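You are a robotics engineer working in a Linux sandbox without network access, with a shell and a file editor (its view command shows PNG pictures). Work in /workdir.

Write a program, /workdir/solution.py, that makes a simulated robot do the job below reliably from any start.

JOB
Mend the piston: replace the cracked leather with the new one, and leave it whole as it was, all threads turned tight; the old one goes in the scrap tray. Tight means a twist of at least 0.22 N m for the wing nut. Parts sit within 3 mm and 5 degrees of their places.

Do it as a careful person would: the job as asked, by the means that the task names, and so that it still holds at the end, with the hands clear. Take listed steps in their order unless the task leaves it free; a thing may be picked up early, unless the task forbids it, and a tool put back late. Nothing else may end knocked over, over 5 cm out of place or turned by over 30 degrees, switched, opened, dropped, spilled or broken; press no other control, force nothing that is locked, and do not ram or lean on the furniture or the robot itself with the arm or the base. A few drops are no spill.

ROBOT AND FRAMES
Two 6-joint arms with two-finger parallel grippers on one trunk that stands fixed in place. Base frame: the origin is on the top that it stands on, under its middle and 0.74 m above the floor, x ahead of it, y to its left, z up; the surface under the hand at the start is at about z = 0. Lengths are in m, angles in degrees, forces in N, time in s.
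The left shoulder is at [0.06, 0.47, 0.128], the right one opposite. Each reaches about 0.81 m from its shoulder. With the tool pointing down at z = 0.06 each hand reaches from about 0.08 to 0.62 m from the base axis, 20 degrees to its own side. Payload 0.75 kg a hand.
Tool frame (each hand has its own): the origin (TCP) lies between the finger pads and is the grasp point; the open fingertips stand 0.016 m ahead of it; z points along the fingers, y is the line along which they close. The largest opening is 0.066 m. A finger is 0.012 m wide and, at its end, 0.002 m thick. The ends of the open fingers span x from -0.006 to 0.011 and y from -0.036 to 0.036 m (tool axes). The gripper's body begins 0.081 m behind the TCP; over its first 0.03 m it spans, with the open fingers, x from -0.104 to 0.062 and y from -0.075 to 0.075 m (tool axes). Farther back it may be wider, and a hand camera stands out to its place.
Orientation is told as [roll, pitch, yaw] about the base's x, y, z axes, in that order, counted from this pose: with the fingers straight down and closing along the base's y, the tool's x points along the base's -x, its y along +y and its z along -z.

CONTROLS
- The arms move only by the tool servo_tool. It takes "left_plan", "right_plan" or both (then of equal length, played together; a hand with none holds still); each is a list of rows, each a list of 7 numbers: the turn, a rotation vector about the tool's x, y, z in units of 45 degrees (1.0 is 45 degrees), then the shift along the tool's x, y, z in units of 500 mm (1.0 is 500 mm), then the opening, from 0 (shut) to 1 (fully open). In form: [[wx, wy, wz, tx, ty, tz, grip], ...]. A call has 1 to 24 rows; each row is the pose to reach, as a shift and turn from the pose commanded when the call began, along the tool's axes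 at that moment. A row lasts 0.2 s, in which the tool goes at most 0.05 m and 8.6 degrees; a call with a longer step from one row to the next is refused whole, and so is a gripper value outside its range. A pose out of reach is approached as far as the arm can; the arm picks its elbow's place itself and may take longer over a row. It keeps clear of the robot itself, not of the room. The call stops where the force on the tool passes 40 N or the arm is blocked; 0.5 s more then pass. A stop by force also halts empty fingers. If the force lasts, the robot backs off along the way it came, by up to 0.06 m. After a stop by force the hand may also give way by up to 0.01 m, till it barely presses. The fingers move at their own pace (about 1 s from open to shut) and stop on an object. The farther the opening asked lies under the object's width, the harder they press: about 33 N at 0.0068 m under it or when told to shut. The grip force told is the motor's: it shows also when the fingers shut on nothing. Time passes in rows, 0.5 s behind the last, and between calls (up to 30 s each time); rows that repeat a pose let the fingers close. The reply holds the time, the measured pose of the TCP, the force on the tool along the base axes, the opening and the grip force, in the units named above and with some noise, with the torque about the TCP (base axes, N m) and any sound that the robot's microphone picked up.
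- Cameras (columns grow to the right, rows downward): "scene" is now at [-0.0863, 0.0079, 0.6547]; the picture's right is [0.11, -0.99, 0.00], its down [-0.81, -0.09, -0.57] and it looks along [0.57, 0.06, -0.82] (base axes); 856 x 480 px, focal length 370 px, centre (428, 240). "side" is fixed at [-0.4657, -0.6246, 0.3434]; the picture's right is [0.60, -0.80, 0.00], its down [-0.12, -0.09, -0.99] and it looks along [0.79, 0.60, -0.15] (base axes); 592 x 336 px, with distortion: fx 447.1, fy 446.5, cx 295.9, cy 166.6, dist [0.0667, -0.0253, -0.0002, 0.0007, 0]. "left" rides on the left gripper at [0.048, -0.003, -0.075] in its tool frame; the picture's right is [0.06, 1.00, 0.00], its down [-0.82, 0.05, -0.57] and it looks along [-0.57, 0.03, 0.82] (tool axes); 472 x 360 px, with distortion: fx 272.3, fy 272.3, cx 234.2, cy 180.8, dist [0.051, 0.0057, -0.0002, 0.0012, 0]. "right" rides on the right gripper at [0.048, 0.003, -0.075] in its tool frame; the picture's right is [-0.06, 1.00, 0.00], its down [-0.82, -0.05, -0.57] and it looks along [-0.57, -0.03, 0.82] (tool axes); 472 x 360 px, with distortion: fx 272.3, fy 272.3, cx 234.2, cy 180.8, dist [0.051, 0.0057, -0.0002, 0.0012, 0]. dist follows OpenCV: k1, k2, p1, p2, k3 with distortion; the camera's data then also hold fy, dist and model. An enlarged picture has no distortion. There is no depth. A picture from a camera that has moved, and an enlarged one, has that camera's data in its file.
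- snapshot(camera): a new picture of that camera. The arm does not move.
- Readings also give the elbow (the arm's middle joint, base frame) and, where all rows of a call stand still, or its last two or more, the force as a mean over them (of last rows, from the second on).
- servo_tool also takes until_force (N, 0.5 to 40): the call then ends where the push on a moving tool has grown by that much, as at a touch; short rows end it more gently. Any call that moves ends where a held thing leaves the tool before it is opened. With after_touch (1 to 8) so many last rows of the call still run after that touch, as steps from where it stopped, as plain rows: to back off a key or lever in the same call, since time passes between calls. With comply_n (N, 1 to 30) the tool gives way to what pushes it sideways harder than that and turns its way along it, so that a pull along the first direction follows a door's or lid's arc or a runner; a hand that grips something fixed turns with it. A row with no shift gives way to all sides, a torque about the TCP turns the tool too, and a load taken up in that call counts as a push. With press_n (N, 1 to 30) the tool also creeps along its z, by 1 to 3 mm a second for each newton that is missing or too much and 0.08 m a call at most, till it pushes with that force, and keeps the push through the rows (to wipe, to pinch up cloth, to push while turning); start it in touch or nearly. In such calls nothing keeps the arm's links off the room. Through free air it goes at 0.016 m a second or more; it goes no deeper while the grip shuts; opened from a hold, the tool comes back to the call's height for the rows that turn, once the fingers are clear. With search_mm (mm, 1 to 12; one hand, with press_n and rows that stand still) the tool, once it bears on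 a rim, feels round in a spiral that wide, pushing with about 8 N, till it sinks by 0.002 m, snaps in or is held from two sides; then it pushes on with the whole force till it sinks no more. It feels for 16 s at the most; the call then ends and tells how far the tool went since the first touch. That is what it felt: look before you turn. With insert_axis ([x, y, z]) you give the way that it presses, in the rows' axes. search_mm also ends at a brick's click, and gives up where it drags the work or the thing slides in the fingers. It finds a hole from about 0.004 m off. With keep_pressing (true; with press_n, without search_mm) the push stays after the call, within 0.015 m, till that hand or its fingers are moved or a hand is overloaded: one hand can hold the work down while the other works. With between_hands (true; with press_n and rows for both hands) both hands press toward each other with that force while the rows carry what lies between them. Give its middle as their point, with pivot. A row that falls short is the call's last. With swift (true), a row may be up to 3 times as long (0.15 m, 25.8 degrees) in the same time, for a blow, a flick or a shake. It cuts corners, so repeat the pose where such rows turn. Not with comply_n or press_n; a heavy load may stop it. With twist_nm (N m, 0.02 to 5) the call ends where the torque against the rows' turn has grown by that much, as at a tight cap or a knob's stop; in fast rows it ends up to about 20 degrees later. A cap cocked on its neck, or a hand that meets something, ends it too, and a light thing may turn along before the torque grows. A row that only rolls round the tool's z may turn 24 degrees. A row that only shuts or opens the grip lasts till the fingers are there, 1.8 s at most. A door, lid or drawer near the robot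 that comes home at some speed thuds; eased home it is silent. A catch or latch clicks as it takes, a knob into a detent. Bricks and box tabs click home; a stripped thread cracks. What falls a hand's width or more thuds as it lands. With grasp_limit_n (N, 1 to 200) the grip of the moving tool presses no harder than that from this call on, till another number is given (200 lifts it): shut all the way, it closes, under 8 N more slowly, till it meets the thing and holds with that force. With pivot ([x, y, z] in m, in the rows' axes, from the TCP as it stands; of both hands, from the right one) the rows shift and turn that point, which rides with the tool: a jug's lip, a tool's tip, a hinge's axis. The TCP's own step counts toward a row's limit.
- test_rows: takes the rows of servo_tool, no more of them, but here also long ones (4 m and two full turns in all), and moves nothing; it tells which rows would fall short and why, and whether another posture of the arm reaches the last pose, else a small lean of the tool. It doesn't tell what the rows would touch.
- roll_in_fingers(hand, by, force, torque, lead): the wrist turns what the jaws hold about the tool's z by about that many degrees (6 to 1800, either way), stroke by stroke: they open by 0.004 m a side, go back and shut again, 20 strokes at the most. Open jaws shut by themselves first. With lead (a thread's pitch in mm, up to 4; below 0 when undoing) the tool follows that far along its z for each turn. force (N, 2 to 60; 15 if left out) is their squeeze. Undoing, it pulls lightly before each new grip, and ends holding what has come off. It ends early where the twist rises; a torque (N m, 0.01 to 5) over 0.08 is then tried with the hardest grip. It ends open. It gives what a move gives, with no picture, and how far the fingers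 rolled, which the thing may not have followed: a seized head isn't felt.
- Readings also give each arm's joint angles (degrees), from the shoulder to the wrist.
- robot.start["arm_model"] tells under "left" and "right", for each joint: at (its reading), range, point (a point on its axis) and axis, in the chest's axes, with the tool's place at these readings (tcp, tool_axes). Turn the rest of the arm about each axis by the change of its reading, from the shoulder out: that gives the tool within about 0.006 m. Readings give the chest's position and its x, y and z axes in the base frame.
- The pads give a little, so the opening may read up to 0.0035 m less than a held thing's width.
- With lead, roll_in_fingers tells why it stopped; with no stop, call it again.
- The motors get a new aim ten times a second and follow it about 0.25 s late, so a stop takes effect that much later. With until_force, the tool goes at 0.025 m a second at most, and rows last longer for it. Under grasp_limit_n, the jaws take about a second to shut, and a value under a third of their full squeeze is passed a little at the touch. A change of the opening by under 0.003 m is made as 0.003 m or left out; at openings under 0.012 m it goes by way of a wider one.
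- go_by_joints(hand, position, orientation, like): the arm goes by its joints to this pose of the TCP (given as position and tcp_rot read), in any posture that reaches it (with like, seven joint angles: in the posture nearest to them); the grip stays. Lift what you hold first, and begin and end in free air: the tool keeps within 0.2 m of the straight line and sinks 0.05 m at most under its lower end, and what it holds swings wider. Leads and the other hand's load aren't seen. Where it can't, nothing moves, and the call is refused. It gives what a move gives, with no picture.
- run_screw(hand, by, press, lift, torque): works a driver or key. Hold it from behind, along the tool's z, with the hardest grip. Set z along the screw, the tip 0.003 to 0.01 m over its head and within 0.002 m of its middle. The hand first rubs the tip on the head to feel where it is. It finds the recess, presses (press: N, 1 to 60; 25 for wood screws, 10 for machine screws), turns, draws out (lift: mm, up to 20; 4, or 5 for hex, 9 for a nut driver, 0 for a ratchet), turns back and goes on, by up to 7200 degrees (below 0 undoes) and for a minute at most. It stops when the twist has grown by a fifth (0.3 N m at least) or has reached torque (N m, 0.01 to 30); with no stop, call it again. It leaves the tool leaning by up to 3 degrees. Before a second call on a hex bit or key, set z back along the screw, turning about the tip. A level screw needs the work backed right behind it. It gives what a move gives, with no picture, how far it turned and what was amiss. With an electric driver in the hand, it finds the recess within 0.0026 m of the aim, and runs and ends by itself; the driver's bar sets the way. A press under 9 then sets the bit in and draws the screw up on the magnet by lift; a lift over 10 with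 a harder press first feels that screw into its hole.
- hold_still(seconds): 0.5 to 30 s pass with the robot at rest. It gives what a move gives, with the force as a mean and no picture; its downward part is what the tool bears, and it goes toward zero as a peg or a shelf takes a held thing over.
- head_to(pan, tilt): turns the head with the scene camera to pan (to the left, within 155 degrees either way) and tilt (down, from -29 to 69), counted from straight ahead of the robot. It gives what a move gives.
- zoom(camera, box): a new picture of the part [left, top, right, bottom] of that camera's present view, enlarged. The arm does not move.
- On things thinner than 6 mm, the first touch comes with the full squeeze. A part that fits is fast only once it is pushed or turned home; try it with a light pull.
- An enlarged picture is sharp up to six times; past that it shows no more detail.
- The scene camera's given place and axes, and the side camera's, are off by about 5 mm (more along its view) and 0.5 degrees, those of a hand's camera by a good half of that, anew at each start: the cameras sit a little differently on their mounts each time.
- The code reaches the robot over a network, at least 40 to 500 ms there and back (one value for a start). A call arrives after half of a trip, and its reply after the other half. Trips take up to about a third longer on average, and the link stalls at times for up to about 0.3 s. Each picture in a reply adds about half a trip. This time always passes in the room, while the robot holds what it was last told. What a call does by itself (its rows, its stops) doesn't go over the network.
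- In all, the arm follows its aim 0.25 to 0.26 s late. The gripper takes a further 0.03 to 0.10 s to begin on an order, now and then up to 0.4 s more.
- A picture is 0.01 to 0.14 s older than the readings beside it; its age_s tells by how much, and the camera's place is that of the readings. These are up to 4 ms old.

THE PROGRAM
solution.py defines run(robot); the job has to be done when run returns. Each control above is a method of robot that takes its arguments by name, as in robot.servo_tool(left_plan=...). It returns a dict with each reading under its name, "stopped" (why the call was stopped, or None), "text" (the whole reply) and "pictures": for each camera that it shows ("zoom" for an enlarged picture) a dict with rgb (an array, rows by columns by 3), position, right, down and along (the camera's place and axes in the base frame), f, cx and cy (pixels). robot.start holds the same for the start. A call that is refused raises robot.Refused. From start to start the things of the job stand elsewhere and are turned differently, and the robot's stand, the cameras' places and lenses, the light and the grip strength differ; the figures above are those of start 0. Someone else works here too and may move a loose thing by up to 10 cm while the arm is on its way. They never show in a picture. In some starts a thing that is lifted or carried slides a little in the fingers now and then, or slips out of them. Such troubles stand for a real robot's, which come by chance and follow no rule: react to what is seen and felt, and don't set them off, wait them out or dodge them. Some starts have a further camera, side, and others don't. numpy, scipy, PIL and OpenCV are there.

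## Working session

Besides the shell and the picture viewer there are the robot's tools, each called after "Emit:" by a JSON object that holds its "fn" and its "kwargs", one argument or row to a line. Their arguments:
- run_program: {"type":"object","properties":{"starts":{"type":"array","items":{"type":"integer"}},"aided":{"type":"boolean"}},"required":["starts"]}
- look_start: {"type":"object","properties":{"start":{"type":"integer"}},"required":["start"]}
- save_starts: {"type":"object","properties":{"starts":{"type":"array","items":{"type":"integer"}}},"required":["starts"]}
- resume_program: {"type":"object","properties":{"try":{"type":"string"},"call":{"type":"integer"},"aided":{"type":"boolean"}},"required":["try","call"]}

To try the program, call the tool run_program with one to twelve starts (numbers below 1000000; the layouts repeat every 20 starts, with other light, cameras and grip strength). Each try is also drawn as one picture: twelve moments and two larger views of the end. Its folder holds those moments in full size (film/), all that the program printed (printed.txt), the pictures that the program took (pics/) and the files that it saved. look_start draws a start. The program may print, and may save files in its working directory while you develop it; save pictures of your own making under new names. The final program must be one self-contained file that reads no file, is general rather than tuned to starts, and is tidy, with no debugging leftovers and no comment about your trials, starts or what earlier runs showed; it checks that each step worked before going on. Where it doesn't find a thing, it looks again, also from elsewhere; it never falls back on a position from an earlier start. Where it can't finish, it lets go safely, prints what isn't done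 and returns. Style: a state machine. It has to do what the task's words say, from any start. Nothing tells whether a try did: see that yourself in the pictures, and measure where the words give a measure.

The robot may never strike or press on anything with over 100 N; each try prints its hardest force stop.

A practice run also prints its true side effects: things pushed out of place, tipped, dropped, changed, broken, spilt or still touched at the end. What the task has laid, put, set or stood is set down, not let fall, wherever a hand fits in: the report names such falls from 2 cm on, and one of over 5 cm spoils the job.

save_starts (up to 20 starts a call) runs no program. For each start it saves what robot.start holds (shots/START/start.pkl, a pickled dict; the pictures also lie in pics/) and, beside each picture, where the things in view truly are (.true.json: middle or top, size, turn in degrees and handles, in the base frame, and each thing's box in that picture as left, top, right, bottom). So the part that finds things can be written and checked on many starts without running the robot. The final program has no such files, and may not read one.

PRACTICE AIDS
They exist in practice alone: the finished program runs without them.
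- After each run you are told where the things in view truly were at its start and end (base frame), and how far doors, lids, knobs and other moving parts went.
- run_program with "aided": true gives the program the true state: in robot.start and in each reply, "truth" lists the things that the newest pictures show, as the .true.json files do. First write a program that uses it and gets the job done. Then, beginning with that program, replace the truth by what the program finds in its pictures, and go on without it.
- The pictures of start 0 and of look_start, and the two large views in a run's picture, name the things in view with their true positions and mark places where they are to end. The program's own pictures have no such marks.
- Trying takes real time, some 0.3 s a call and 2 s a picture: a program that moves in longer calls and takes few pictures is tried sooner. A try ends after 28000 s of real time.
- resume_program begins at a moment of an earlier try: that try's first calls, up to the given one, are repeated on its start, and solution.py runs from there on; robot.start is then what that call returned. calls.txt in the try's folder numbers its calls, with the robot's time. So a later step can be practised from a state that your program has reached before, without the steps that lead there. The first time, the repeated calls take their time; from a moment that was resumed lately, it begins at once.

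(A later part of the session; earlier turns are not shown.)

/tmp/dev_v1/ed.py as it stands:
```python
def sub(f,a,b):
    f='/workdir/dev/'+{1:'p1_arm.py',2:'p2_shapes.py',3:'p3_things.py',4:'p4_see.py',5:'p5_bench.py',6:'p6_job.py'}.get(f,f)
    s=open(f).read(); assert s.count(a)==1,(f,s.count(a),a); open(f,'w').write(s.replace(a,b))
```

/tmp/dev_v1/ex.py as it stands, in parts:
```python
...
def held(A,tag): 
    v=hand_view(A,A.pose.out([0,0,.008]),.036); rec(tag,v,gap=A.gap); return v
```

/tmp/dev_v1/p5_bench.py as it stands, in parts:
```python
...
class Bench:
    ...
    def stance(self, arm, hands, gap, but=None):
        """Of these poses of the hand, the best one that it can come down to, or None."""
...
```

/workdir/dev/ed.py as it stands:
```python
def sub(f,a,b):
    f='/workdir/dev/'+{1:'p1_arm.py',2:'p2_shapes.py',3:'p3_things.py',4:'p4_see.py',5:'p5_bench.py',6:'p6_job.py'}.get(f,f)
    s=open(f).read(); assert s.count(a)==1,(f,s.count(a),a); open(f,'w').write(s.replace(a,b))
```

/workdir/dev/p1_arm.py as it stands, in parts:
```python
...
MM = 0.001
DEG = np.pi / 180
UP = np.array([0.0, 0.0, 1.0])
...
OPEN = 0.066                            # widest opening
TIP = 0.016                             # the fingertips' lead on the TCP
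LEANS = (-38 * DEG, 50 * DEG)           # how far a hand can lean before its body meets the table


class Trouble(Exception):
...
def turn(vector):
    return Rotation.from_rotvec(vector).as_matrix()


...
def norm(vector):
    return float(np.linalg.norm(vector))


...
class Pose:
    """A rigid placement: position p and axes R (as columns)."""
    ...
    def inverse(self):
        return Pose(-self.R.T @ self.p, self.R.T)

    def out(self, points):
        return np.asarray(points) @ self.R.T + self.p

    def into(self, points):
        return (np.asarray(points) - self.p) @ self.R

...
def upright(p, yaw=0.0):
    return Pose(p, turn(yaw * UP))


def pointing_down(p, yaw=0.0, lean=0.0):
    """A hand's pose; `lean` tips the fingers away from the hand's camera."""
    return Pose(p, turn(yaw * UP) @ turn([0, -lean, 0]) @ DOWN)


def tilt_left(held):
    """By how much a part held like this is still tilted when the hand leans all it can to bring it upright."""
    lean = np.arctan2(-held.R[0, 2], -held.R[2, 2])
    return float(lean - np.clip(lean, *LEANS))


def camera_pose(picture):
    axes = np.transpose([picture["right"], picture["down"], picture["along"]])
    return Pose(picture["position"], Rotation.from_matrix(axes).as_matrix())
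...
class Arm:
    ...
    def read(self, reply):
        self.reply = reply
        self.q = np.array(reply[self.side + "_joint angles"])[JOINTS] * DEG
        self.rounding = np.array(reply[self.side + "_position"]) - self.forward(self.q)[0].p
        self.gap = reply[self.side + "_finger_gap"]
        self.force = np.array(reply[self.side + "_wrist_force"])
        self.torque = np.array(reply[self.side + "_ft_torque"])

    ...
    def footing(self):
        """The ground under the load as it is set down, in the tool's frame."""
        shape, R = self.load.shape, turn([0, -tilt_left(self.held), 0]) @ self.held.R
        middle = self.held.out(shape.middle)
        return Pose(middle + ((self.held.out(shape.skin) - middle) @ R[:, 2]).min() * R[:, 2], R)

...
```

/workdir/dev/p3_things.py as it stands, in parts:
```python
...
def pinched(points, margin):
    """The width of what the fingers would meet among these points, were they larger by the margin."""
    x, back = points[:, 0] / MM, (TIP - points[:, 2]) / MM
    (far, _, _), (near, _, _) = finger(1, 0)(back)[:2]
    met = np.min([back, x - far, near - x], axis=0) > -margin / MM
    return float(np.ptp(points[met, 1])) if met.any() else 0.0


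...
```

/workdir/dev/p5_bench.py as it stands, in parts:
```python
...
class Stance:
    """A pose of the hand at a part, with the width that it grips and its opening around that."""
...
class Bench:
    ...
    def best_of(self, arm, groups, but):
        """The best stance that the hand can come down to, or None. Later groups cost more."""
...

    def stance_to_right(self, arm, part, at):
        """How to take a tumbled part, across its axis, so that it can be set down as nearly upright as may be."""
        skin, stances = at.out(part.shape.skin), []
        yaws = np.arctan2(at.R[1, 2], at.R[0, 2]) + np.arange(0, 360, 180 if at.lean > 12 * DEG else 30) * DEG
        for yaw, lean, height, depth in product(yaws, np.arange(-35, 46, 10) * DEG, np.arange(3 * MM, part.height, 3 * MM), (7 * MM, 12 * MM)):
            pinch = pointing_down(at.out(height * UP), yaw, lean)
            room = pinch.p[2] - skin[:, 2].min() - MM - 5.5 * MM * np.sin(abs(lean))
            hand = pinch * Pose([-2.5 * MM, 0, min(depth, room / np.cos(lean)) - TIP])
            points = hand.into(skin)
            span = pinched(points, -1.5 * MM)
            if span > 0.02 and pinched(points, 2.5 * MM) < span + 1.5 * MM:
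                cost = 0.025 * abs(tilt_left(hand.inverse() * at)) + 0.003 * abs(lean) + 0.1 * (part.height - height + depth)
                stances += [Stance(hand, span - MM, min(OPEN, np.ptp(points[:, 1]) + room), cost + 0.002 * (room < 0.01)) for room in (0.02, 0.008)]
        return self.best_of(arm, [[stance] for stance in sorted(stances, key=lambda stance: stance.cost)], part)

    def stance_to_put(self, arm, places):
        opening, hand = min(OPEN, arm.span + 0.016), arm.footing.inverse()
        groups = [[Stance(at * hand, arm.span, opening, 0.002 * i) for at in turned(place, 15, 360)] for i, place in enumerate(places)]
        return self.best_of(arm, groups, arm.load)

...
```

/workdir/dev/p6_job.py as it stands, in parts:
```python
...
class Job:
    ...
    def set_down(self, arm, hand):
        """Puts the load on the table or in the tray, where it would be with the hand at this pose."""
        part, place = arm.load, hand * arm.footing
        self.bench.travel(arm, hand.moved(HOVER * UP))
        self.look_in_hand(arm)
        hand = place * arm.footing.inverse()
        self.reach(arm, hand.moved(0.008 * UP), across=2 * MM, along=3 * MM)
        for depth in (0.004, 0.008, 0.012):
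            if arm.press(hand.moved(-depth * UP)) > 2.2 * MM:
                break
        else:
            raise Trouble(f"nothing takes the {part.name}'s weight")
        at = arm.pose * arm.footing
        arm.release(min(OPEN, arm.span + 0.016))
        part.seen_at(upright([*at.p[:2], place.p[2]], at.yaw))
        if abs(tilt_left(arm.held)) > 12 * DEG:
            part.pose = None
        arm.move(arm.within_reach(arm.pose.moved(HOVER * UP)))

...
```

```bash
cd /workdir/dev; cat t_right.py; echo ------; cat t_why.py; echo ------; cat exp_drop.py; echo ------; cat tail.py; echo -----; cat build.py; cat head.txt
```

```text
from t_lying import *
from layouts import start
class Rb: pass
def arms(n):
    r=Rb(); r.start=start(n); return [Arm(r,s) for s in ('left','right')]
def plan(A,b,part):
    t0=time.time()
    for arm in A:
        s=b.stance_to_take(arm,part,part.pose)
        if s: break
    else: return 'NO STANCE'
    at=part.pose; arm.load,arm.held,arm.span=part,s.hand.inverse()*at,s.span; part.pose=None
    lean=np.arctan2(-s.hand.R[2,0],-s.hand.R[2,2])
    out=f'{arm.side} lean {lean/DEG:.0f} span {s.span*1e3:.1f} open {s.opening*1e3:.0f} pinch {at.into(s.hand.out([.0025,0,.01]))[2]*1e3:.0f} tipz {s.hand.out([.0025,0,TIP])[2]*1e3:.1f} left {tilt_left(arm.held)/DEG:.0f} merit {s.merit*1e3:.0f} t {time.time()-t0:.1f}'
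    try: h=b.free_spot(arm,A[0]); out+=f' put {(h*arm.footing).p[:2]*1e3} tipz {h.out([0,0,TIP])[2]*1e3:.0f} tilt {np.arccos((h*arm.held).R[2,2].clip(-1,1))/DEG:.0f} t {time.time()-t0:.1f}'
    except Trouble as e: out+=' NO SPOT'
    arm.load=None; part.pose=at; return out
if __name__=='__main__':
  for d,D,R,b,P in cases(RUNS):
    A=arms(int(d[9:])); b.robot=Bench([a.shoulder for a in A]).robot
    for e in D['things']:
        t=e['truth']; c=np.array(t['centre']); part=P[e['name']]
        if not(t['tilt']>3 or .015<c[2]<.068): continue
        f=f'/tmp/fit_{d}_{part.name}.pkl'
        if not os.path.exists(f):
            v=R[e['hand']]['view']; scr=piston_members(b.piston,b.stacked())+[(fingers(e['gap']),v.hand)]
            pose,_=find_lying(v,part.shape,lying(part.shape,np.r_[c[:2],0 if c[2]<.03 else .03 if c[2]<.07 else .1]),.022,scr); pose=grounded(v,part.shape,pose); pickle.dump((pose.p,pose.R),open(f,'wb'))
        part.seen_at(Pose(*pickle.load(open(f,'rb'))))
        print(d[9:],part.name,t['tilt'],plan(A,b,part),flush=True); part.pose=None
------
from t_right import *
for d,D,R,b,P in cases(['019_start3','019_start6','019_start7']):
    A=arms(int(d[9:])); b.robot=Bench([a.shoulder for a in A]).robot
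    for name in ('wing nut','new leather'):
        f=f'/tmp/fit_{d}_{name}.pkl'
        if not os.path.exists(f): continue
        part=P[name]; part.seen_at(Pose(*pickle.load(open(f,'rb')))); skin=part.pose.out(part.shape.skin)
        print(d,name,'rel',(part.middle-b.piston.p)*1e3,'axis',part.pose.R[:,2],'gaps',[round(o.distance(skin).min()*1e3) for o in b.obstacles(part) if o.distance(skin).min()<.05])
        got=[]; b.best_of=lambda arm,groups,but: got.extend(g[0] for g in groups); b.stance_to_take(A[0],part,part.pose); del b.best_of
        rows={}
        for s in got:
            lean=round(np.arctan2(-s.hand.R[2,0],-s.hand.R[2,2])/DEG); pts=hull(A[0],s.opening)
            c=b.clearance(np.vstack([s.hand.moved(z*UP).out(pts) for z in (0,.022,.045)]),part); k=(round(s.hand.yaw/DEG),lean)
            rows[k]=max(rows.get(k,(-99,)),(round(c*1e3),[bool(a.can_take(s.hand)) for a in A]))
        print('  ',len(got),sorted(rows.items(),key=lambda r:-r[1][0])[:6]); part.pose=None
------

# ---- experiment: let every part go in mid-carry, then photograph
class Drops(Job):
    def park(self):
        bench, arm = self.bench, self.carrier(); part = arm.load; rng = self.rng
        a = self.dirs.pop(); goal = arm.pose.moved([0.14*np.cos(a), 0.14*np.sin(a), 0], rng.uniform(-1,1)*UP)
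        if bench.piston and norm((arm.pose.p-bench.piston.p)[:2])>.04: goal=arm.pose.moved(.8*(bench.piston.p-arm.pose.p)*[1,1,0]); goal=goal.at_height(.17)
        else: goal = goal.at_height(0.09)
        goal = arm.within_reach(goal)
        sv = arm.servo
        def servo(rows, aim, **o):
            k = int(rng.integers(1, max(2,len(rows)-7)))
            for r in rows[k:]: r[6] = min(1,(arm.span+0.008)/OPEN)
            arm.grip = rows[-1][6]; arm.load=None; arm.servo = sv; log('DROP', part.name, k, len(rows))
            return sv(rows, aim, **o)
        arm.servo = servo
        bench.travel(arm, goal); arm.move(arm.within_reach(arm.pose.at_height(.17)))
        return self.nxt
    def nxt(self):
        bench=self.bench
        if bench.stack: return self.take_off
        if bench.new.pose: 
            arm=self.left; part=bench.new
            if not bench.stance_to_take(arm, part, part.pose): return self.photo
            stance = self.home_in(arm, part); self.reach(arm, stance.hand, across=1.5 * MM); self.close_on(arm, part, stance.span); self.take(arm, part, part.pose)
            arm.move(arm.within_reach(arm.pose.moved(HOVER * UP))); return self.park
        return self.photo
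    def deliver(self): return self.park
    def recover(self):
        Job.recover(self); return self.photo if self.troubles<2 else None
    def photo(self):
        for arm in self.arms: self.rest(arm)
        lo=self.lookout; lo.face(0,55); b=self.bench
        out=dict(first=keep('first',self.first),whole=keep('whole',lo.whole),piston=pz(b.piston),tray=pz(b.tray),leaflet=pz(b.leaflet),things=[])
        r=lo.robot.snapshot(camera='scene'); T={t['name']:t for t in r['truth']}
        for part in b.parts:
            t=T.get(NAMES.get(part.name,part.name))
            if not t: log('not in view',part.name); continue
            c=np.array(t.get('centre') or t['top']); e=dict(name=part.name,truth=t,scene=keep('scene',lo.close_up(c+self.rng.uniform(-.01,.01,3)*[1,1,0],.055))); out['things'].append(e); log('REST',part.name,t)
        arm=self.left; arm.jaws(OPEN)
        for e in out['things']:
            c=np.array(e['truth'].get('centre') or e['truth']['top'])
            if e['truth'].get('tilt',0)<5 and c[2]<.015: continue
            try:
                b.travel(arm,arm.within_reach(pointing_down([*c[:2],.15],arm.bearing(c))))
                e['hand']=keep('hand',hand_view(arm,c,.055)); e['gap']=arm.gap
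            except Trouble as x: log(x)
        pickle.dump(out,open('drops.pkl','wb'))
    def run(self):
        self.rng=np.random.default_rng(int(1e4*abs(self.left.q).sum()+1e3*self.left.force.sum())%100000)
        self.survey(); self.first=self.lookout.whole
        self.dirs=list(self.rng.permutation(np.array([50,100,150,-150,0])*DEG+self.rng.uniform(-.3,.3)))
        state=self.unscrew
        while state:
            try: state=state()
            except Trouble as t: log('TROUBLE',t); self.troubles+=1; state=self.recover
def run(robot):
    hook()
    try: Drops(Proxy(robot)).run()
    finally:
        log('END calls',CTX['n'],'cpu %.0f'%time.process_time()); pickle.dump(REC,open('rec.pkl','wb')); pickle.dump(CALLS,open('calls.pkl','wb'))
------
# ---- development tail
import pickle, time, traceback
np.set_printoptions(precision=1, suppress=True, linewidth=220)
LOG=open('log.txt','w'); REC=[]; CTX={}
def log(*a): print('%.0f'%CTX.get('t',0),*a,file=LOG,flush=True)
NAMES={'spreader':'brass spreader','weight':'iron valve weight'}
def keep(tag,view,**kw):
    v=View.__new__(View); v.__dict__.update(view.__dict__); v.tensors={}; v.fields={}; v.screens=[]
    ok,buf=cv2.imencode('.png',view.rgb); d=dict(v.__dict__); d['rgb']=buf
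    for k in ('pose','hand'): d[k]=d[k] and (d[k].p,d[k].R)
    REC.append(dict(tag=tag,t=CTX.get('t'),view=d,**kw)); return len(REC)-1
def pz(p): return p and (p.p,p.R)
def drawn(view,shape,pose,screens): return view.pixels(placed(shape.outline(pose,view.pose.p,screens),pose)[:,:3]).astype(np.float32) if pose else np.zeros((0,2))
SH={id(CUP):'CUP',id(NUT):'NUT',id(WEIGHT):'WEIGHT',id(SPREADER):'SPREADER',id(TRAY):'TRAY',id(LEAFLET):'LEAFLET'}
def tru(name):
    t=[t for t in CTX.get('truth') or [] if t['name']==NAMES.get(name,name) and 'centre' in t]
    return t and (np.array(t[0]['centre'])*1e3,t[0]['yaw'],t[0]['tilt'])
def hook():
    g=globals()
    fp,fs,fh,ff,rf=fit_piston,find_standing,find_held,fit_fingertips,refine
    def fit_piston_(view,piston,stack,spread=NEAR):
        wide=spread is WIDE; seen,b=fp(view,piston,stack,spread); e=piston.error_to(seen)
        i=keep('piston',view,px=view.pixels(seen.out(np.vstack(piston_edges(view,seen,stack))[:,:3])).astype(np.float32),pose=pz(piston),n=len(stack))
        log('  #%d piston'%i,'wide'*wide,e[:3]*1e3,e[3:]/DEG,len(b),b.mean().round(2) if len(b) else 0); return seen,b
    def find_standing_(view,shape,guesses,reach,screens,spread,*a):
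        if a: return fs(view,shape,guesses,reach,screens,spread,*a)
        CTX['in']=1; p,b=fs(view,shape,guesses,reach,screens,spread); CTX['in']=0; q=guesses[len(guesses)//2]
        i=keep('stand '+SH[id(shape)],view,px=drawn(view,shape,p,screens),pose=pz(q))
        log('  #%d stand'%i,SH[id(shape)],'hand' if view.hand else 'scene',p and (p.p*1e3),p and (p.p-q.p)*1e3,p and round(p.yaw/DEG),round(b,2)); return p,b
    def find_held_(view,shape,held):
        CTX['in']=1; h,b=fh(view,shape,held); CTX['in']=0; e=held.error_to(h)
        i=keep('held '+SH[id(shape)],view,px=drawn(view,shape,view.hand*h,view.screens[:1]),pose=pz(held),gap=CTX['gap'])
        log('  #%d held'%i,SH[id(shape)],h.p*1e3,'d',e[:3]*1e3,e[3:]/DEG,round(b,2)); return h,b
    def fit_fingertips_(view,gap):
        x,b=ff(view,gap); log('  #%d tips'%keep('tips',view),x*1e3,round(b,2)); return x,b
    def refine_(view,shape,pose,spread,screens):
        p,b=rf(view,shape,pose,spread,screens)
        if not CTX.get('in'):
            i=keep('refine '+SH[id(shape)],view,px=drawn(view,shape,p,screens),pose=pz(pose)) if not REC or REC[-1]['t']!=CTX['t'] else len(REC)-1
            log('  #%d refine'%i,SH[id(shape)],p.p*1e3,round(p.yaw/DEG,1),round(b,2))
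        return p,b
    mt=matches
    def matches_(view,shape,*a,**k):
        r=mt(view,shape,*a,**k)
        if shape is ROD_END: log('  #%d rodend'%keep('rodend',view,px=drawn(view,shape,r[0][1],view.screens) if r else []),r and (r[0][1].p-a[0][0].p)*1e3,round(r[0][0],2) if r else 0)
        return r
    g['matches']=matches_
    g.update(fit_piston=fit_piston_,find_standing=find_standing_,find_held=find_held_,fit_fingertips=fit_fingertips_,refine=refine_)
    rd=Arm.read
    def read(self,reply):
        rd(self,reply); CTX['t']=reply['time_s']; CTX['gap']=self.gap; CTX['n']=CTX.get('n',0)
        extra=[l for l in reply['text'].split('\n') if not l.startswith(('left','right','chest','head','time','stops so far'))]
        if extra and reply is not self.robot.start: log('  !!',self.side,'call',CTX['n'],extra,'gap',self.gap)
        if reply is not self.robot.start and np.abs(self.force).max()>22: log('  !F',self.side,self.force,self.pose.p*1e3)
    Arm.read=read
    def wrapm(cls,name,after):
        f=getattr(cls,name)
        def w(self,*a,**k):
            r=f(self,*a,**k); after(self,a,r); return r
        w.__name__=name; setattr(cls,name,w)
    wrapm(Arm,'press',lambda A,a,r: log('  press',A.side,(A.pose*A.held if A.load else A.pose).p*1e3,'left %.1f'%(r*1e3),'F',A.force))
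    wrapm(Arm,'jaws',lambda A,a,r: A.grip==0 and log('  shut',A.side,A.pose.p*1e3,'yaw %.0f lean %.1f q6 %.0f'%(A.pose.yaw/DEG,A.pose.lean/DEG,A.q[5]/DEG),A.gap))
    wrapm(Arm,'roll',lambda A,a,r: A.grip==0 and log('  roll %.0f'%(a[0]/DEG),A.pose.p*1e3,'q6 %.1f Tz %.2f'%(A.q[5]/DEG,A.torque[2]),A.gap))
    wrapm(Arm,'settle',lambda A,a,r: r or log('  unsettled',A.side,A.pose.error_to(a[0])[:3]*1e3,A.bias[1:3]/DEG,A.drag[1:3]))
    for n in 'survey unscrew take_off park scrap fetch fit tighten screw_down pull_tight inspect recover give_up'.split():
        def mk(n,f):
            def w(self):
                b=self.bench; log(n.upper(),'call',CTX['n'],[a.load and a.load.name for a in self.arms],len(b.stack),'cpu %.0f'%time.process_time())
                try: return f(self)
                except Exception as e:
                    log('TROUBLE',repr(e),'call',CTX['n'],[f'{x.name}:{x.lineno}' for x in traceback.extract_tb(e.__traceback__)][1:]); raise
            return w
        setattr(Job,n,mk(n,getattr(Job,n)))
CALLS=[]; REPLAY=None
def pack(r): return {**r,'pictures':{k:{**p,'rgb':cv2.imencode('.png',np.ascontiguousarray(p['rgb']))[1]} for k,p in (r.get('pictures') or {}).items()}}
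def unpack(r): return {**r,'pictures':{k:{**p,'rgb':cv2.imdecode(p['rgb'],1)} for k,p in r['pictures'].items()}}
class Proxy:
    def __init__(s,r):
        s._r=r; s.Refused=r.Refused; s.old=pickle.load(open(f'/workdir/runs/{REPLAY[0]}/calls.pkl','rb'))[:REPLAY[1]+1] if REPLAY else []
        s.start=unpack(s.old[0][2]) if s.old else r.start; CALLS.append(('start',{},pack(s.start)))
    def __getattr__(s,n):
        def w(**k):
            i=CTX.get('n',0)+1
            if i<len(s.old):
                assert s.old[i][0]==n,(i,n,s.old[i][0]); r=unpack(s.old[i][2]); CALLS.append(s.old[i])
            else:
                r=getattr(s._r,n)(**k); CALLS.append((n,k,pack(r if n!='servo_tool' else {**r,'pictures':{}})))
            CTX['n']=i
            if n in('zoom','snapshot') and r.get('truth') is not None:
                T={t['name']:(t['centre'],t['yaw'],t['tilt']) for t in r['truth'] if 'centre' in t}; old=CTX.setdefault('T',{})
                for name,t in T.items():
                    if name not in old or np.abs(np.subtract(t[0],old[name][0])).max()>.0015 or abs(t[2]-old[name][2])>2: log('    true',name,np.array(t[0])*1e3,t[1],t[2]); old[name]=t
            return r
        return w
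def run(robot):
    hook()
    try: Job(Proxy(robot)).run()
    finally:
        log('END calls',CTX['n'],'cpu %.0f'%time.process_time()); pickle.dump(REC,open('rec.pkl','wb')); pickle.dump(CALLS,open('calls.pkl','wb'))
-----
import re,sys,glob
parts=sorted(glob.glob('/workdir/dev/p[1-9]_*.py'))
head=open('/workdir/dev/head.txt').read()
s=head+'\n\n'.join(re.sub(r'^from p\d_\w+ import \*\n+','',open(p).read()).rstrip()+'\n' for p in parts)
if len(sys.argv)>1: s+='\n\n'+open('/workdir/dev/tail.py').read()
if len(sys.argv)>2: s=s.replace('REPLAY=None',f'REPLAY=({sys.argv[2]!r},{sys.argv[3]})')
open('/workdir/solution.py','w').write(s); print(len(s.splitlines()),'lines')
"""Mends the pump piston.

The left hand unscrews the wing nut and parks it, the weight and the spreader on the table.
The cracked leather goes to the scrap tray, by way of the other hand where the tray is too
far. Then the new leather and the parked parts go on the rod and the nut is turned tight.
Things are found by matching the edges of their shapes in the cameras' pictures.
"""
```

```bash
cd /workdir/dev; cat > /tmp/e1.py <<'EOF'
from ed import sub
sub(1,'''LEANS = (-38 * DEG, 50 * DEG)           # how far a hand can lean before its body meets the table
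''','''LEANS = (-38 * DEG, 50 * DEG)           # how far a hand can lean before its body meets the table
CANT = 15 * DEG                         # and how far to either finger's side
''')
sub(1,'''def tilt_left(held):
    """By how much a part held like this is still tilted when the hand leans all it can to bring it upright."""
    lean = np.arctan2(-held.R[0, 2], -held.R[2, 2])
    return float(lean - np.clip(lean, *LEANS))
''','''def tilt_left(held):
    """The turn that a part held like this still lacks when the hand leans all it can to bring it upright."""
    x, y, z = axis = held.R[:, 2]
    lean, cant = np.clip(np.arctan2(-x, -z), *LEANS), np.clip(np.arctan2(y, np.hypot(x, z)), -CANT, CANT)
    up = turn([0, lean, 0]) @ turn([cant, 0, 0]) @ -UP
    hinge = np.cross(axis, up)
    return hinge * np.arctan2(norm(hinge), axis @ up) / max(norm(hinge), 1e-9)
''')
sub(1,'turn([0, -tilt_left(self.held), 0]) @ self.held.R','turn(tilt_left(self.held)) @ self.held.R')
sub(6,'abs(tilt_left(arm.held)) > 12','norm(tilt_left(arm.held)) > 12')
sub(3,'''    """The width of what the fingers would meet among these points, were they larger by the margin."""''','''    """From where to where, across the hand, the fingers would meet these points, were they larger by the margin."""''')
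sub(3,'''    return float(np.ptp(points[met, 1])) if met.any() else 0.0''','''    return np.percentile(points[met, 1], [0, 100]) if met.any() else np.zeros(2)''')
s=open('p5_bench.py').read(); a=s.index('    def stance_to_right'); b=s.index('    def stance_to_put')
s=s[:a]+'''    def stance_to_right(self, arm, part, at):
        """How to take a tumbled part so that it can be set down as nearly upright as may be, or at least in the open."""
        skin, stances = at.out(part.shape.skin), []
        for yaw, lean, height, depth in product(np.arange(0, 360, 15) * DEG, np.arange(-35, 46, 10) * DEG,
                                                np.arange(3 * MM, part.height, 3 * MM), (7 * MM, 12 * MM)):
            pinch = pointing_down(at.out(height * UP), np.arctan2(at.R[1, 2], at.R[0, 2]) + yaw, lean)
            room = pinch.p[2] - skin[:, 2].min() - MM - 5.5 * MM * np.sin(abs(lean))
            hand = pinch * Pose([-2.5 * MM, 0, min(depth, room / np.cos(lean)) - TIP])
            points = hand.into(skin)
            low, high = sides = pinched(points, -1.5 * MM)
            if high - low > 0.013 and abs(sides.mean()) < 2 * MM and np.abs(pinched(points, 2.5 * MM) - sides).sum() < 1.5 * MM:
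                cost = 0.025 * norm(tilt_left(hand.inverse() * at)) + 0.003 * abs(lean) + 0.1 * (part.height - height + depth)
                width = 2 * np.abs(points[points[:, 2] < TIP + 3 * MM, 1]).max()
                stances += [Stance(hand, high - low - MM, min(OPEN, width + room), cost + 0.002 * (room < 0.01)) for room in (0.02, 0.008)]
        return self.best_of(arm, [[stance] for stance in sorted(stances, key=lambda stance: stance.cost)], part)

'''+s[b:]
open('p5_bench.py','w').write(s)
EOF
cp /tmp/e1.py ./_e.py; python3 _e.py; sed -i 's/left {tilt_left(arm.held)\/DEG:.0f}/left {norm(tilt_left(arm.held))\/DEG:.0f} cant {np.arcsin((arm.held.R[1,2]))\/DEG:.0f}/' t_right.py; python3 t_right.py
```

```text
2 new leather 22 left lean 15 span 54.9 open 66 pinch 17 tipz 18.7 left 0 cant -6 merit 17 t 1.0 put [180. 165.] tipz 14 tilt 0 t 1.2
3 weight 41 left lean 5 span 39.6 open 63 pinch 11 tipz 116.0 left 0 cant -10 merit 19 t 0.5 put [270. 195.] tipz 5 tilt 0 t 1.0
3 wing nut 90 NO STANCE
4 spreader 162 left lean -35 span 42.4 open 63 pinch 4 tipz 19.3 left 111 cant 0 merit -44 t 7.2 put [270. 150.] tipz 18 tilt 111 t 7.3
4 weight 55 left lean 15 span 39.6 open 63 pinch 11 tipz 45.7 left 2 cant -12 merit 11 t 1.1 put [270. 150.] tipz 5 tilt 2 t 1.2
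6 cracked leather 180 left lean -0 span 55.0 open 66 pinch 11 tipz 7.1 left 0 cant 0 merit 22 t 0.1 put [240. 270.] tipz 5 tilt 0 t 0.2
6 wing nut 127 left lean 25 span 50.6 open 63 pinch 15 tipz 3.3 left 64 cant 12 merit -41 t 2.5 put [240.  15.] tipz 10 tilt 64 t 3.1
7 new leather 20 left lean 25 span 55.4 open 66 pinch 14 tipz 15.7 left 2 cant 17 merit 16 t 2.6 put [225. 150.] tipz 12 tilt 2 t 2.7
7 wing nut 90 left lean 15 span 14.6 open 55 pinch 9 tipz 5.5 left 75 cant 90 merit -37 t 1.6 put [225. 150.] tipz 7 tilt 75 t 1.7
9 cracked leather 180 left lean -0 span 55.0 open 66 pinch 11 tipz 5.2 left 0 cant 0 merit 8 t 0.1 put [270. 150.] tipz 5 tilt 0 t 0.2
11 spreader 112 left lean -35 span 26.1 open 66 pinch 24 tipz 7.1 left 26 cant 14 merit 6 t 0.6 put [330. 180.] tipz 28 tilt 26 t 0.7
11 wing nut 90 left lean -35 span 49.7 open 66 pinch 23 tipz 6.3 left 5 cant -15 merit 11 t 0.7 put [330. 195.] tipz 22 tilt 5 t 0.7
12 cracked leather 180 left lean -0 span 55.0 open 66 pinch 11 tipz 5.9 left 0 cant 0 merit 22 t 0.1 put [ 90. 165.] tipz 5 tilt 0 t 0.1
12 wing nut 0 left lean -0 span 54.0 open 66 pinch 10 tipz 33.4 left 0 cant 0 merit -10 t 0.1 put [ 90. 165.] tipz 3 tilt 0 t 0.2
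13 wing nut 90 left lean 35 span 50.5 open 66 pinch 20 tipz 6.5 left 16 cant -15 merit 9 t 0.9 put [330. 195.] tipz 16 tilt 16 t 1.0
```

```bash
cd /workdir/dev; cat > _e.py <<'EOF'
from ed import sub
sub(5,'''                cost = 0.025 * norm(tilt_left(hand.inverse() * at)) + 0.003 * abs(lean) + 0.1 * (part.height - height + depth)
''','''                held = hand.inverse() * at
                skew = abs(held.R[1, 2]) * np.hypot(*held.R[::2, 2])
                cost = 0.025 * norm(tilt_left(held)) + 0.06 * skew + 0.003 * abs(lean) + 0.1 * (part.height - height + depth)
''')
EOF
python3 _e.py; python3 t_why.py
```

```text
019_start3 wing nut rel [103.04  -2.99  12.09] axis [1.   0.02 0.  ] gaps [50, 2]
   1254 [((-179, 5), (1, [True, False])), ((1, 15), (1, [True, False])), ((1, -35), (0, [False, False])), ((-179, 45), (0, [False, False])), ((1, -25), (0, [False, False])), ((-179, 35), (0, [False, False]))]
019_start6 wing nut rel [65.51 19.93 10.29] axis [ 0.6  -0.52 -0.6 ] gaps [8, 24, 42, 49]
   1196 [((154, 25), (3, [True, False])), ((-146, 25), (2, [True, False])), ((139, 15), (1, [True, False])), ((154, 5), (1, [True, False])), ((-41, -35), (0, [True, False])), ((139, 45), (0, [False, False]))]
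019_start7 wing nut rel [-67.11 -26.65  12.24] axis [-0.28  0.96 -0.  ] gaps [4, 22, 40, 18]
   798 [((16, 15), (4, [True, True])), ((-164, 5), (1, [True, True])), ((31, 15), (1, [True, True])), ((16, 5), (0, [True, True])), ((-149, 5), (0, [True, True])), ((91, 35), (0, [False, False]))]
019_start7 new leather rel [11.82 96.5  16.15] axis [ 0.33 -0.09  0.94] gaps [8, 45, 41]
   4172 [((90, -15), (30, [True, False])), ((-90, 25), (30, [True, False])), ((90, -5), (29, [True, False])), ((90, -25), (29, [True, False])), ((-90, 35), (29, [True, False])), ((-90, 45), (29, [False, False]))]
```

```bash
cd /workdir/dev; cat > _e.py <<'EOF'
from ed import sub
sub(5,'''if clear > 2 * MM and not''','''if clear > least and not''')
sub(5,'''def best_of(self, arm, groups, but):''','''def best_of(self, arm, groups, but, least=2 * MM):''')
sub(5,'''key=lambda stance: stance.cost)], part)''','''key=lambda stance: stance.cost)], part, 0.0)''')
EOF
python3 _e.py; python3 t_right.py; cat t_plan.py t_held.py t_scene.py
```

```text
2 new leather 22 left lean 25 span 54.1 open 66 pinch 17 tipz 19.1 left 0 cant -0 merit 14 t 1.0 put [180. 165.] tipz 15 tilt 0 t 1.1
3 weight 41 left lean 5 span 37.8 open 59 pinch 11 tipz 116.0 left 0 cant -0 merit 19 t 0.4 put [285. 195.] tipz 5 tilt 0 t 0.8
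3 wing nut 90 left lean 15 span 51.9 open 66 pinch 18 tipz 5.3 left 55 cant -0 merit -27 t 1.6 put [300. 195.] tipz 17 tilt 55 t 1.8
4 spreader 162 left lean -35 span 42.4 open 63 pinch 4 tipz 19.3 left 111 cant 0 merit -44 t 4.1 put [270. 150.] tipz 18 tilt 111 t 4.2
4 weight 55 left lean 25 span 37.4 open 58 pinch 11 tipz 46.1 left 0 cant -0 merit 10 t 0.5 put [270. 150.] tipz 4 tilt 0 t 0.6
6 cracked leather 180 left lean -0 span 55.0 open 66 pinch 11 tipz 7.1 left 0 cant 0 merit 22 t 0.0 put [240. 270.] tipz 5 tilt 0 t 0.2
6 wing nut 127 left lean 25 span 50.6 open 66 pinch 15 tipz 3.3 left 64 cant 12 merit -52 t 1.7 put [240.  15.] tipz 10 tilt 64 t 2.2
7 new leather 20 left lean 25 span 55.4 open 66 pinch 14 tipz 15.7 left 2 cant 17 merit -1 t 5.3 put [225. 150.] tipz 12 tilt 2 t 5.4
7 wing nut 90 left lean 15 span 14.6 open 55 pinch 9 tipz 5.5 left 75 cant 90 merit -37 t 1.3 put [225. 150.] tipz 7 tilt 75 t 1.4
9 cracked leather 180 left lean -0 span 55.0 open 66 pinch 11 tipz 5.2 left 0 cant 0 merit 8 t 0.1 put [270. 150.] tipz 5 tilt 0 t 0.2
11 spreader 112 left lean -35 span 24.8 open 63 pinch 24 tipz 7.1 left 26 cant -0 merit 6 t 0.6 put [330. 180.] tipz 28 tilt 26 t 0.7
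11 wing nut 90 left lean -35 span 52.0 open 66 pinch 26 tipz 6.2 left 6 cant -0 merit 9 t 0.7 put [330. 195.] tipz 25 tilt 6 t 0.8
12 cracked leather 180 left lean -0 span 55.0 open 66 pinch 11 tipz 5.9 left 0 cant 0 merit 22 t 0.1 put [ 90. 165.] tipz 5 tilt 0 t 0.2
12 wing nut 0 left lean -0 span 54.0 open 66 pinch 10 tipz 33.4 left 0 cant 0 merit -10 t 0.2 put [ 90. 165.] tipz 3 tilt 0 t 0.2
13 wing nut 90 left lean 35 span 51.8 open 61 pinch 26 tipz 6.5 left 16 cant 0 merit 6 t 0.8 put [315. 195.] tipz 22 tilt 16 t 0.8
import sys,time,io,contextlib,traceback
from p6_job import *
import p6_job as J
from layouts import *
np.set_printoptions(precision=3,suppress=True,linewidth=200)
class Rob:
    class Refused(Exception): pass
W={}
def follow(self,path,free):
    b=W['job'].bench; pts=hull(self,self.gap); W['last']=self.load or W.get('last')
    for q in path:
        p=self.true_at(q)[0]
        if norm((p.p-b.piston.p)[:2])>.02:
            c=b.clearance(p.out(pts),W.get('but') or W['last'])
            if c<W['clear'][0]: W['clear']=(round(float(c),4),W['state'],self.side,p.p)
    self.q=path[-1].copy(); self.aim=self.q.copy()
def roll(self,angle,rise=0,pace=0,rest=0,**o):
    self.q=self.q+np.r_[0,0,0,0,0,self.sense*angle]; self.torque=np.array([0,0,.6 if W['job'].bench.nut_height<=.1061 and angle<=0 else 0.])
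def jaws(self,o): self.grip=float(np.clip(o/OPEN,0,1)); self.gap=o or self.span
Arm.follow=follow; Arm.roll=roll; Arm.jaws=jaws; Arm.slacken=lambda s:None
Arm.grips=lambda s:s.grip==0
def press(self,goal,step=0):
    self.move(goal); return .004
Arm.press=press
class Sim(Job):
    def try_sight(s,arm,spread=None): return [0.]*6
    def calibrate(s,arm):
        p=s.bench.piston; yaw=arm.bearing(p.p); s.bench.travel(arm,arm.within_reach(pointing_down(upright(p.p,yaw).out([-.05,0,.21]),yaw))); arm.calibrated=True
    def look_in_hand(s,arm): return True
    def see_nut(s): return upright(s.bench.on_rod(s.bench.nut_height).p,W['nutyaw'])
    def nut_lifts(s): return True
    def still_there(s,arm,part,stance):
        W['but']=part
        if stance.cost>0: W['notes'].append(f'{part.name[:3]}{arm.side[0]}:{stance.cost*1e3:.0f}')
        return True
    def see_tray(s,arm): pass
    def fetch(s):
        b=s.bench; part=b.old if not b.in_tray(b.old.pose) else b.mended[len(b.stack)]
        if W['shove'] and part.name not in W['shoved']:
            W['shoved'].append(part.name); rng=W['rng']
            for _ in range(200):
                a=rng.uniform(0,7); p=part.pose.moved(rng.uniform(.04,.1)*np.array([np.cos(a),np.sin(a),0]),rng.uniform(-.3,.3)*UP)
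                if b.clearance((p.p+.01*UP)[None],part)>part.radius+.001 and not np.all(np.abs(b.tray.into(p.p)[:2])<[.07,.055]) and p.p[0]>0: part.pose=p; break
        W['part']=part
        return Job.fetch(s)
def sim(n,seed):
    r=Rob(); r.start=start(n); T=layout(n); job=Sim(r); b=job.bench; rng=np.random.default_rng(seed)
    W.clear(); W.update(job=job,clear=(1,),notes=[],shove=seed>0,shoved=[],rng=rng,nutyaw=rng.uniform(0,3.14))
    b.piston=upright([*T['wing nut']['centre'][:2],0]); b.tray=upright([*T['scrap tray']['centre'][:2],0],T['scrap tray']['yaw']*DEG)
    if 'piston leaflet' in T:
        t=T['piston leaflet']; y=(t['yaw']+90)*DEG; b.leaflet=upright([*t['centre'][:2],0],y)*Pose([-.096,0,0])
    b.new.pose=upright([*T['new leather']['centre'][:2],0]); job.lookout.survey=lambda c:None
    J.hand_view=lambda *a:type('V',(),{'screens':[]}); J.matches=lambda v,s,g,*a:[(1,b.tray)]; J.refine=lambda v,s,p,*a:(p,1.)
    state=job.survey; k=0; t0=time.time()
    try:
        while state:
            W['state']=state.__name__; W['but']=None; state=state(); k+=1; assert k<90,'loop'
        res='ok' if not job.undone() else str(job.undone())
    except Exception as e: res=f"FAIL {W['state']} {e!r} {[x.name for x in traceback.extract_tb(e.__traceback__)][1:]} {W.get('part') and W['part'].pose and W['part'].pose.p} piston {b.piston.p}"
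    return res,k,W['clear'],sorted(set(W['notes'])),round(time.time()-t0)
if __name__=='__main__':
    for seed in eval(sys.argv[2]):
        for n in eval(sys.argv[1]):
            r=sim(n,seed*100+n if seed else 0)
            if seed==0 or r[0]!='ok' or r[2][0]<.001: print(n,seed,*r,flush=True)
from rec import *
import glob,sys,re,time
res={}
for d in sorted(glob.glob('/workdir/runs/017*')+glob.glob('/workdir/runs/016*')[:4]):
    d=d.split('/')[-1]; R=load(d); L=open(f'/workdir/runs/{d}/log.txt').read()
    for i,r in enumerate(R):
        if not r['tag'].startswith('held'): continue
        v=r['view']; v.tensors={}; v.fields={}; v.screens=[(fingers(r['gap']),v.hand)]
        m=re.search(r'#%d held \w+ \[(.*?)\] d \[.*?\] \[(.*?)\] ([\d.]+)'%i,L); old=np.array(m[1].split(),float); ob=float(m[3])
        t=time.process_time(); h,b=find_held(v,globals()[r['tag'].split()[1]],r['pose']); t=time.process_time()-t
        res.setdefault(r['tag'],[]).append((ob,b,t))
        if abs(b-ob)>.1 or norm(h.p*1e3-old)>1.2 or b<.6: print(d,i,r['tag'],old,h.p*1e3,ob,'%.2f'%b,'yaw %.0f lean %.1f'%(np.degrees(np.arcsin(h.R[1,1])),h.lean/DEG))
for k,a in res.items(): print(k,len(a),np.mean(a,0),np.min(a,0))
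from dbg import *; from p4_see import *; from layouts import *
import time
STACK=[(CUP,upright([0,0,.062])),(SPREADER,upright([0,0,.066])),(WEIGHT,upright([0,0,.092])),(HUB,upright([0,0,.106]))]
def grid(x0,x1,y0,y1,step): return [upright([x,y,0]) for x in np.arange(x0,x1+1e-6,step) for y in np.arange(y0,y1+1e-6,step)]
ims=[]
for n in range(20):
    s=start(n); T=layout(n); p=s['pictures']['scene']; v=View(p,camera_pose(p)); t0=time.time(); out=[n]
    g=lambda k:np.array(T[k]['centre'][:2]) if k in T else np.full(2,np.nan)
    m=matches(v,CUP,grid(.06,.6,-.42,.48,.06),.04,[],1.0); out+=['cup',round(m[0][0],2),(m[0][1].p[:2]-g('new leather'))*1e3,[round(s_,2) for s_,q in m if norm(q.p-m[0][1].p)>.02][:1],is_orange(v,m[0][1])]
    tr=red_patches(v); m2=matches(v,TRAY,[q for t in tr for q in turned(t,4)],.02,[],1.0); q,b=refine(v,TRAY,m2[0][1],spread_of(10,1,.3,5),[]); out+=['tray',len(tr),round(m2[0][0],2),round(b,2),(q.p[:2]-g('scrap tray'))*1e3]
    t1=time.time()
    m3=matches(v,LEAFLET,[q.moved(rotation=a*DEG*UP) for q in grid(.3,.7,-.4,.5,.1) for a in range(-39,40,3)],.07,[],2.0); L=m3[0][1]; out+=['leaf',round(m3[0][0],2),(L.out([.095,0,0])[:2]-g('piston leaflet'))*1e3,round(L.yaw/DEG-90-T.get('piston leaflet',{}).get('yaw',0)),round(t1-t0,1),round(time.time()-t1,1)]
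    print(*out)
    ims.append(overlay(v,np.vstack([placed(TRAY.outline(q,v.pose.p),q),placed(LEAFLET.outline(L,v.pose.p),L)]),2)[:640,400:1300])
sheet(ims[:8],'../pics/a.png',cols=4,w=450)
```

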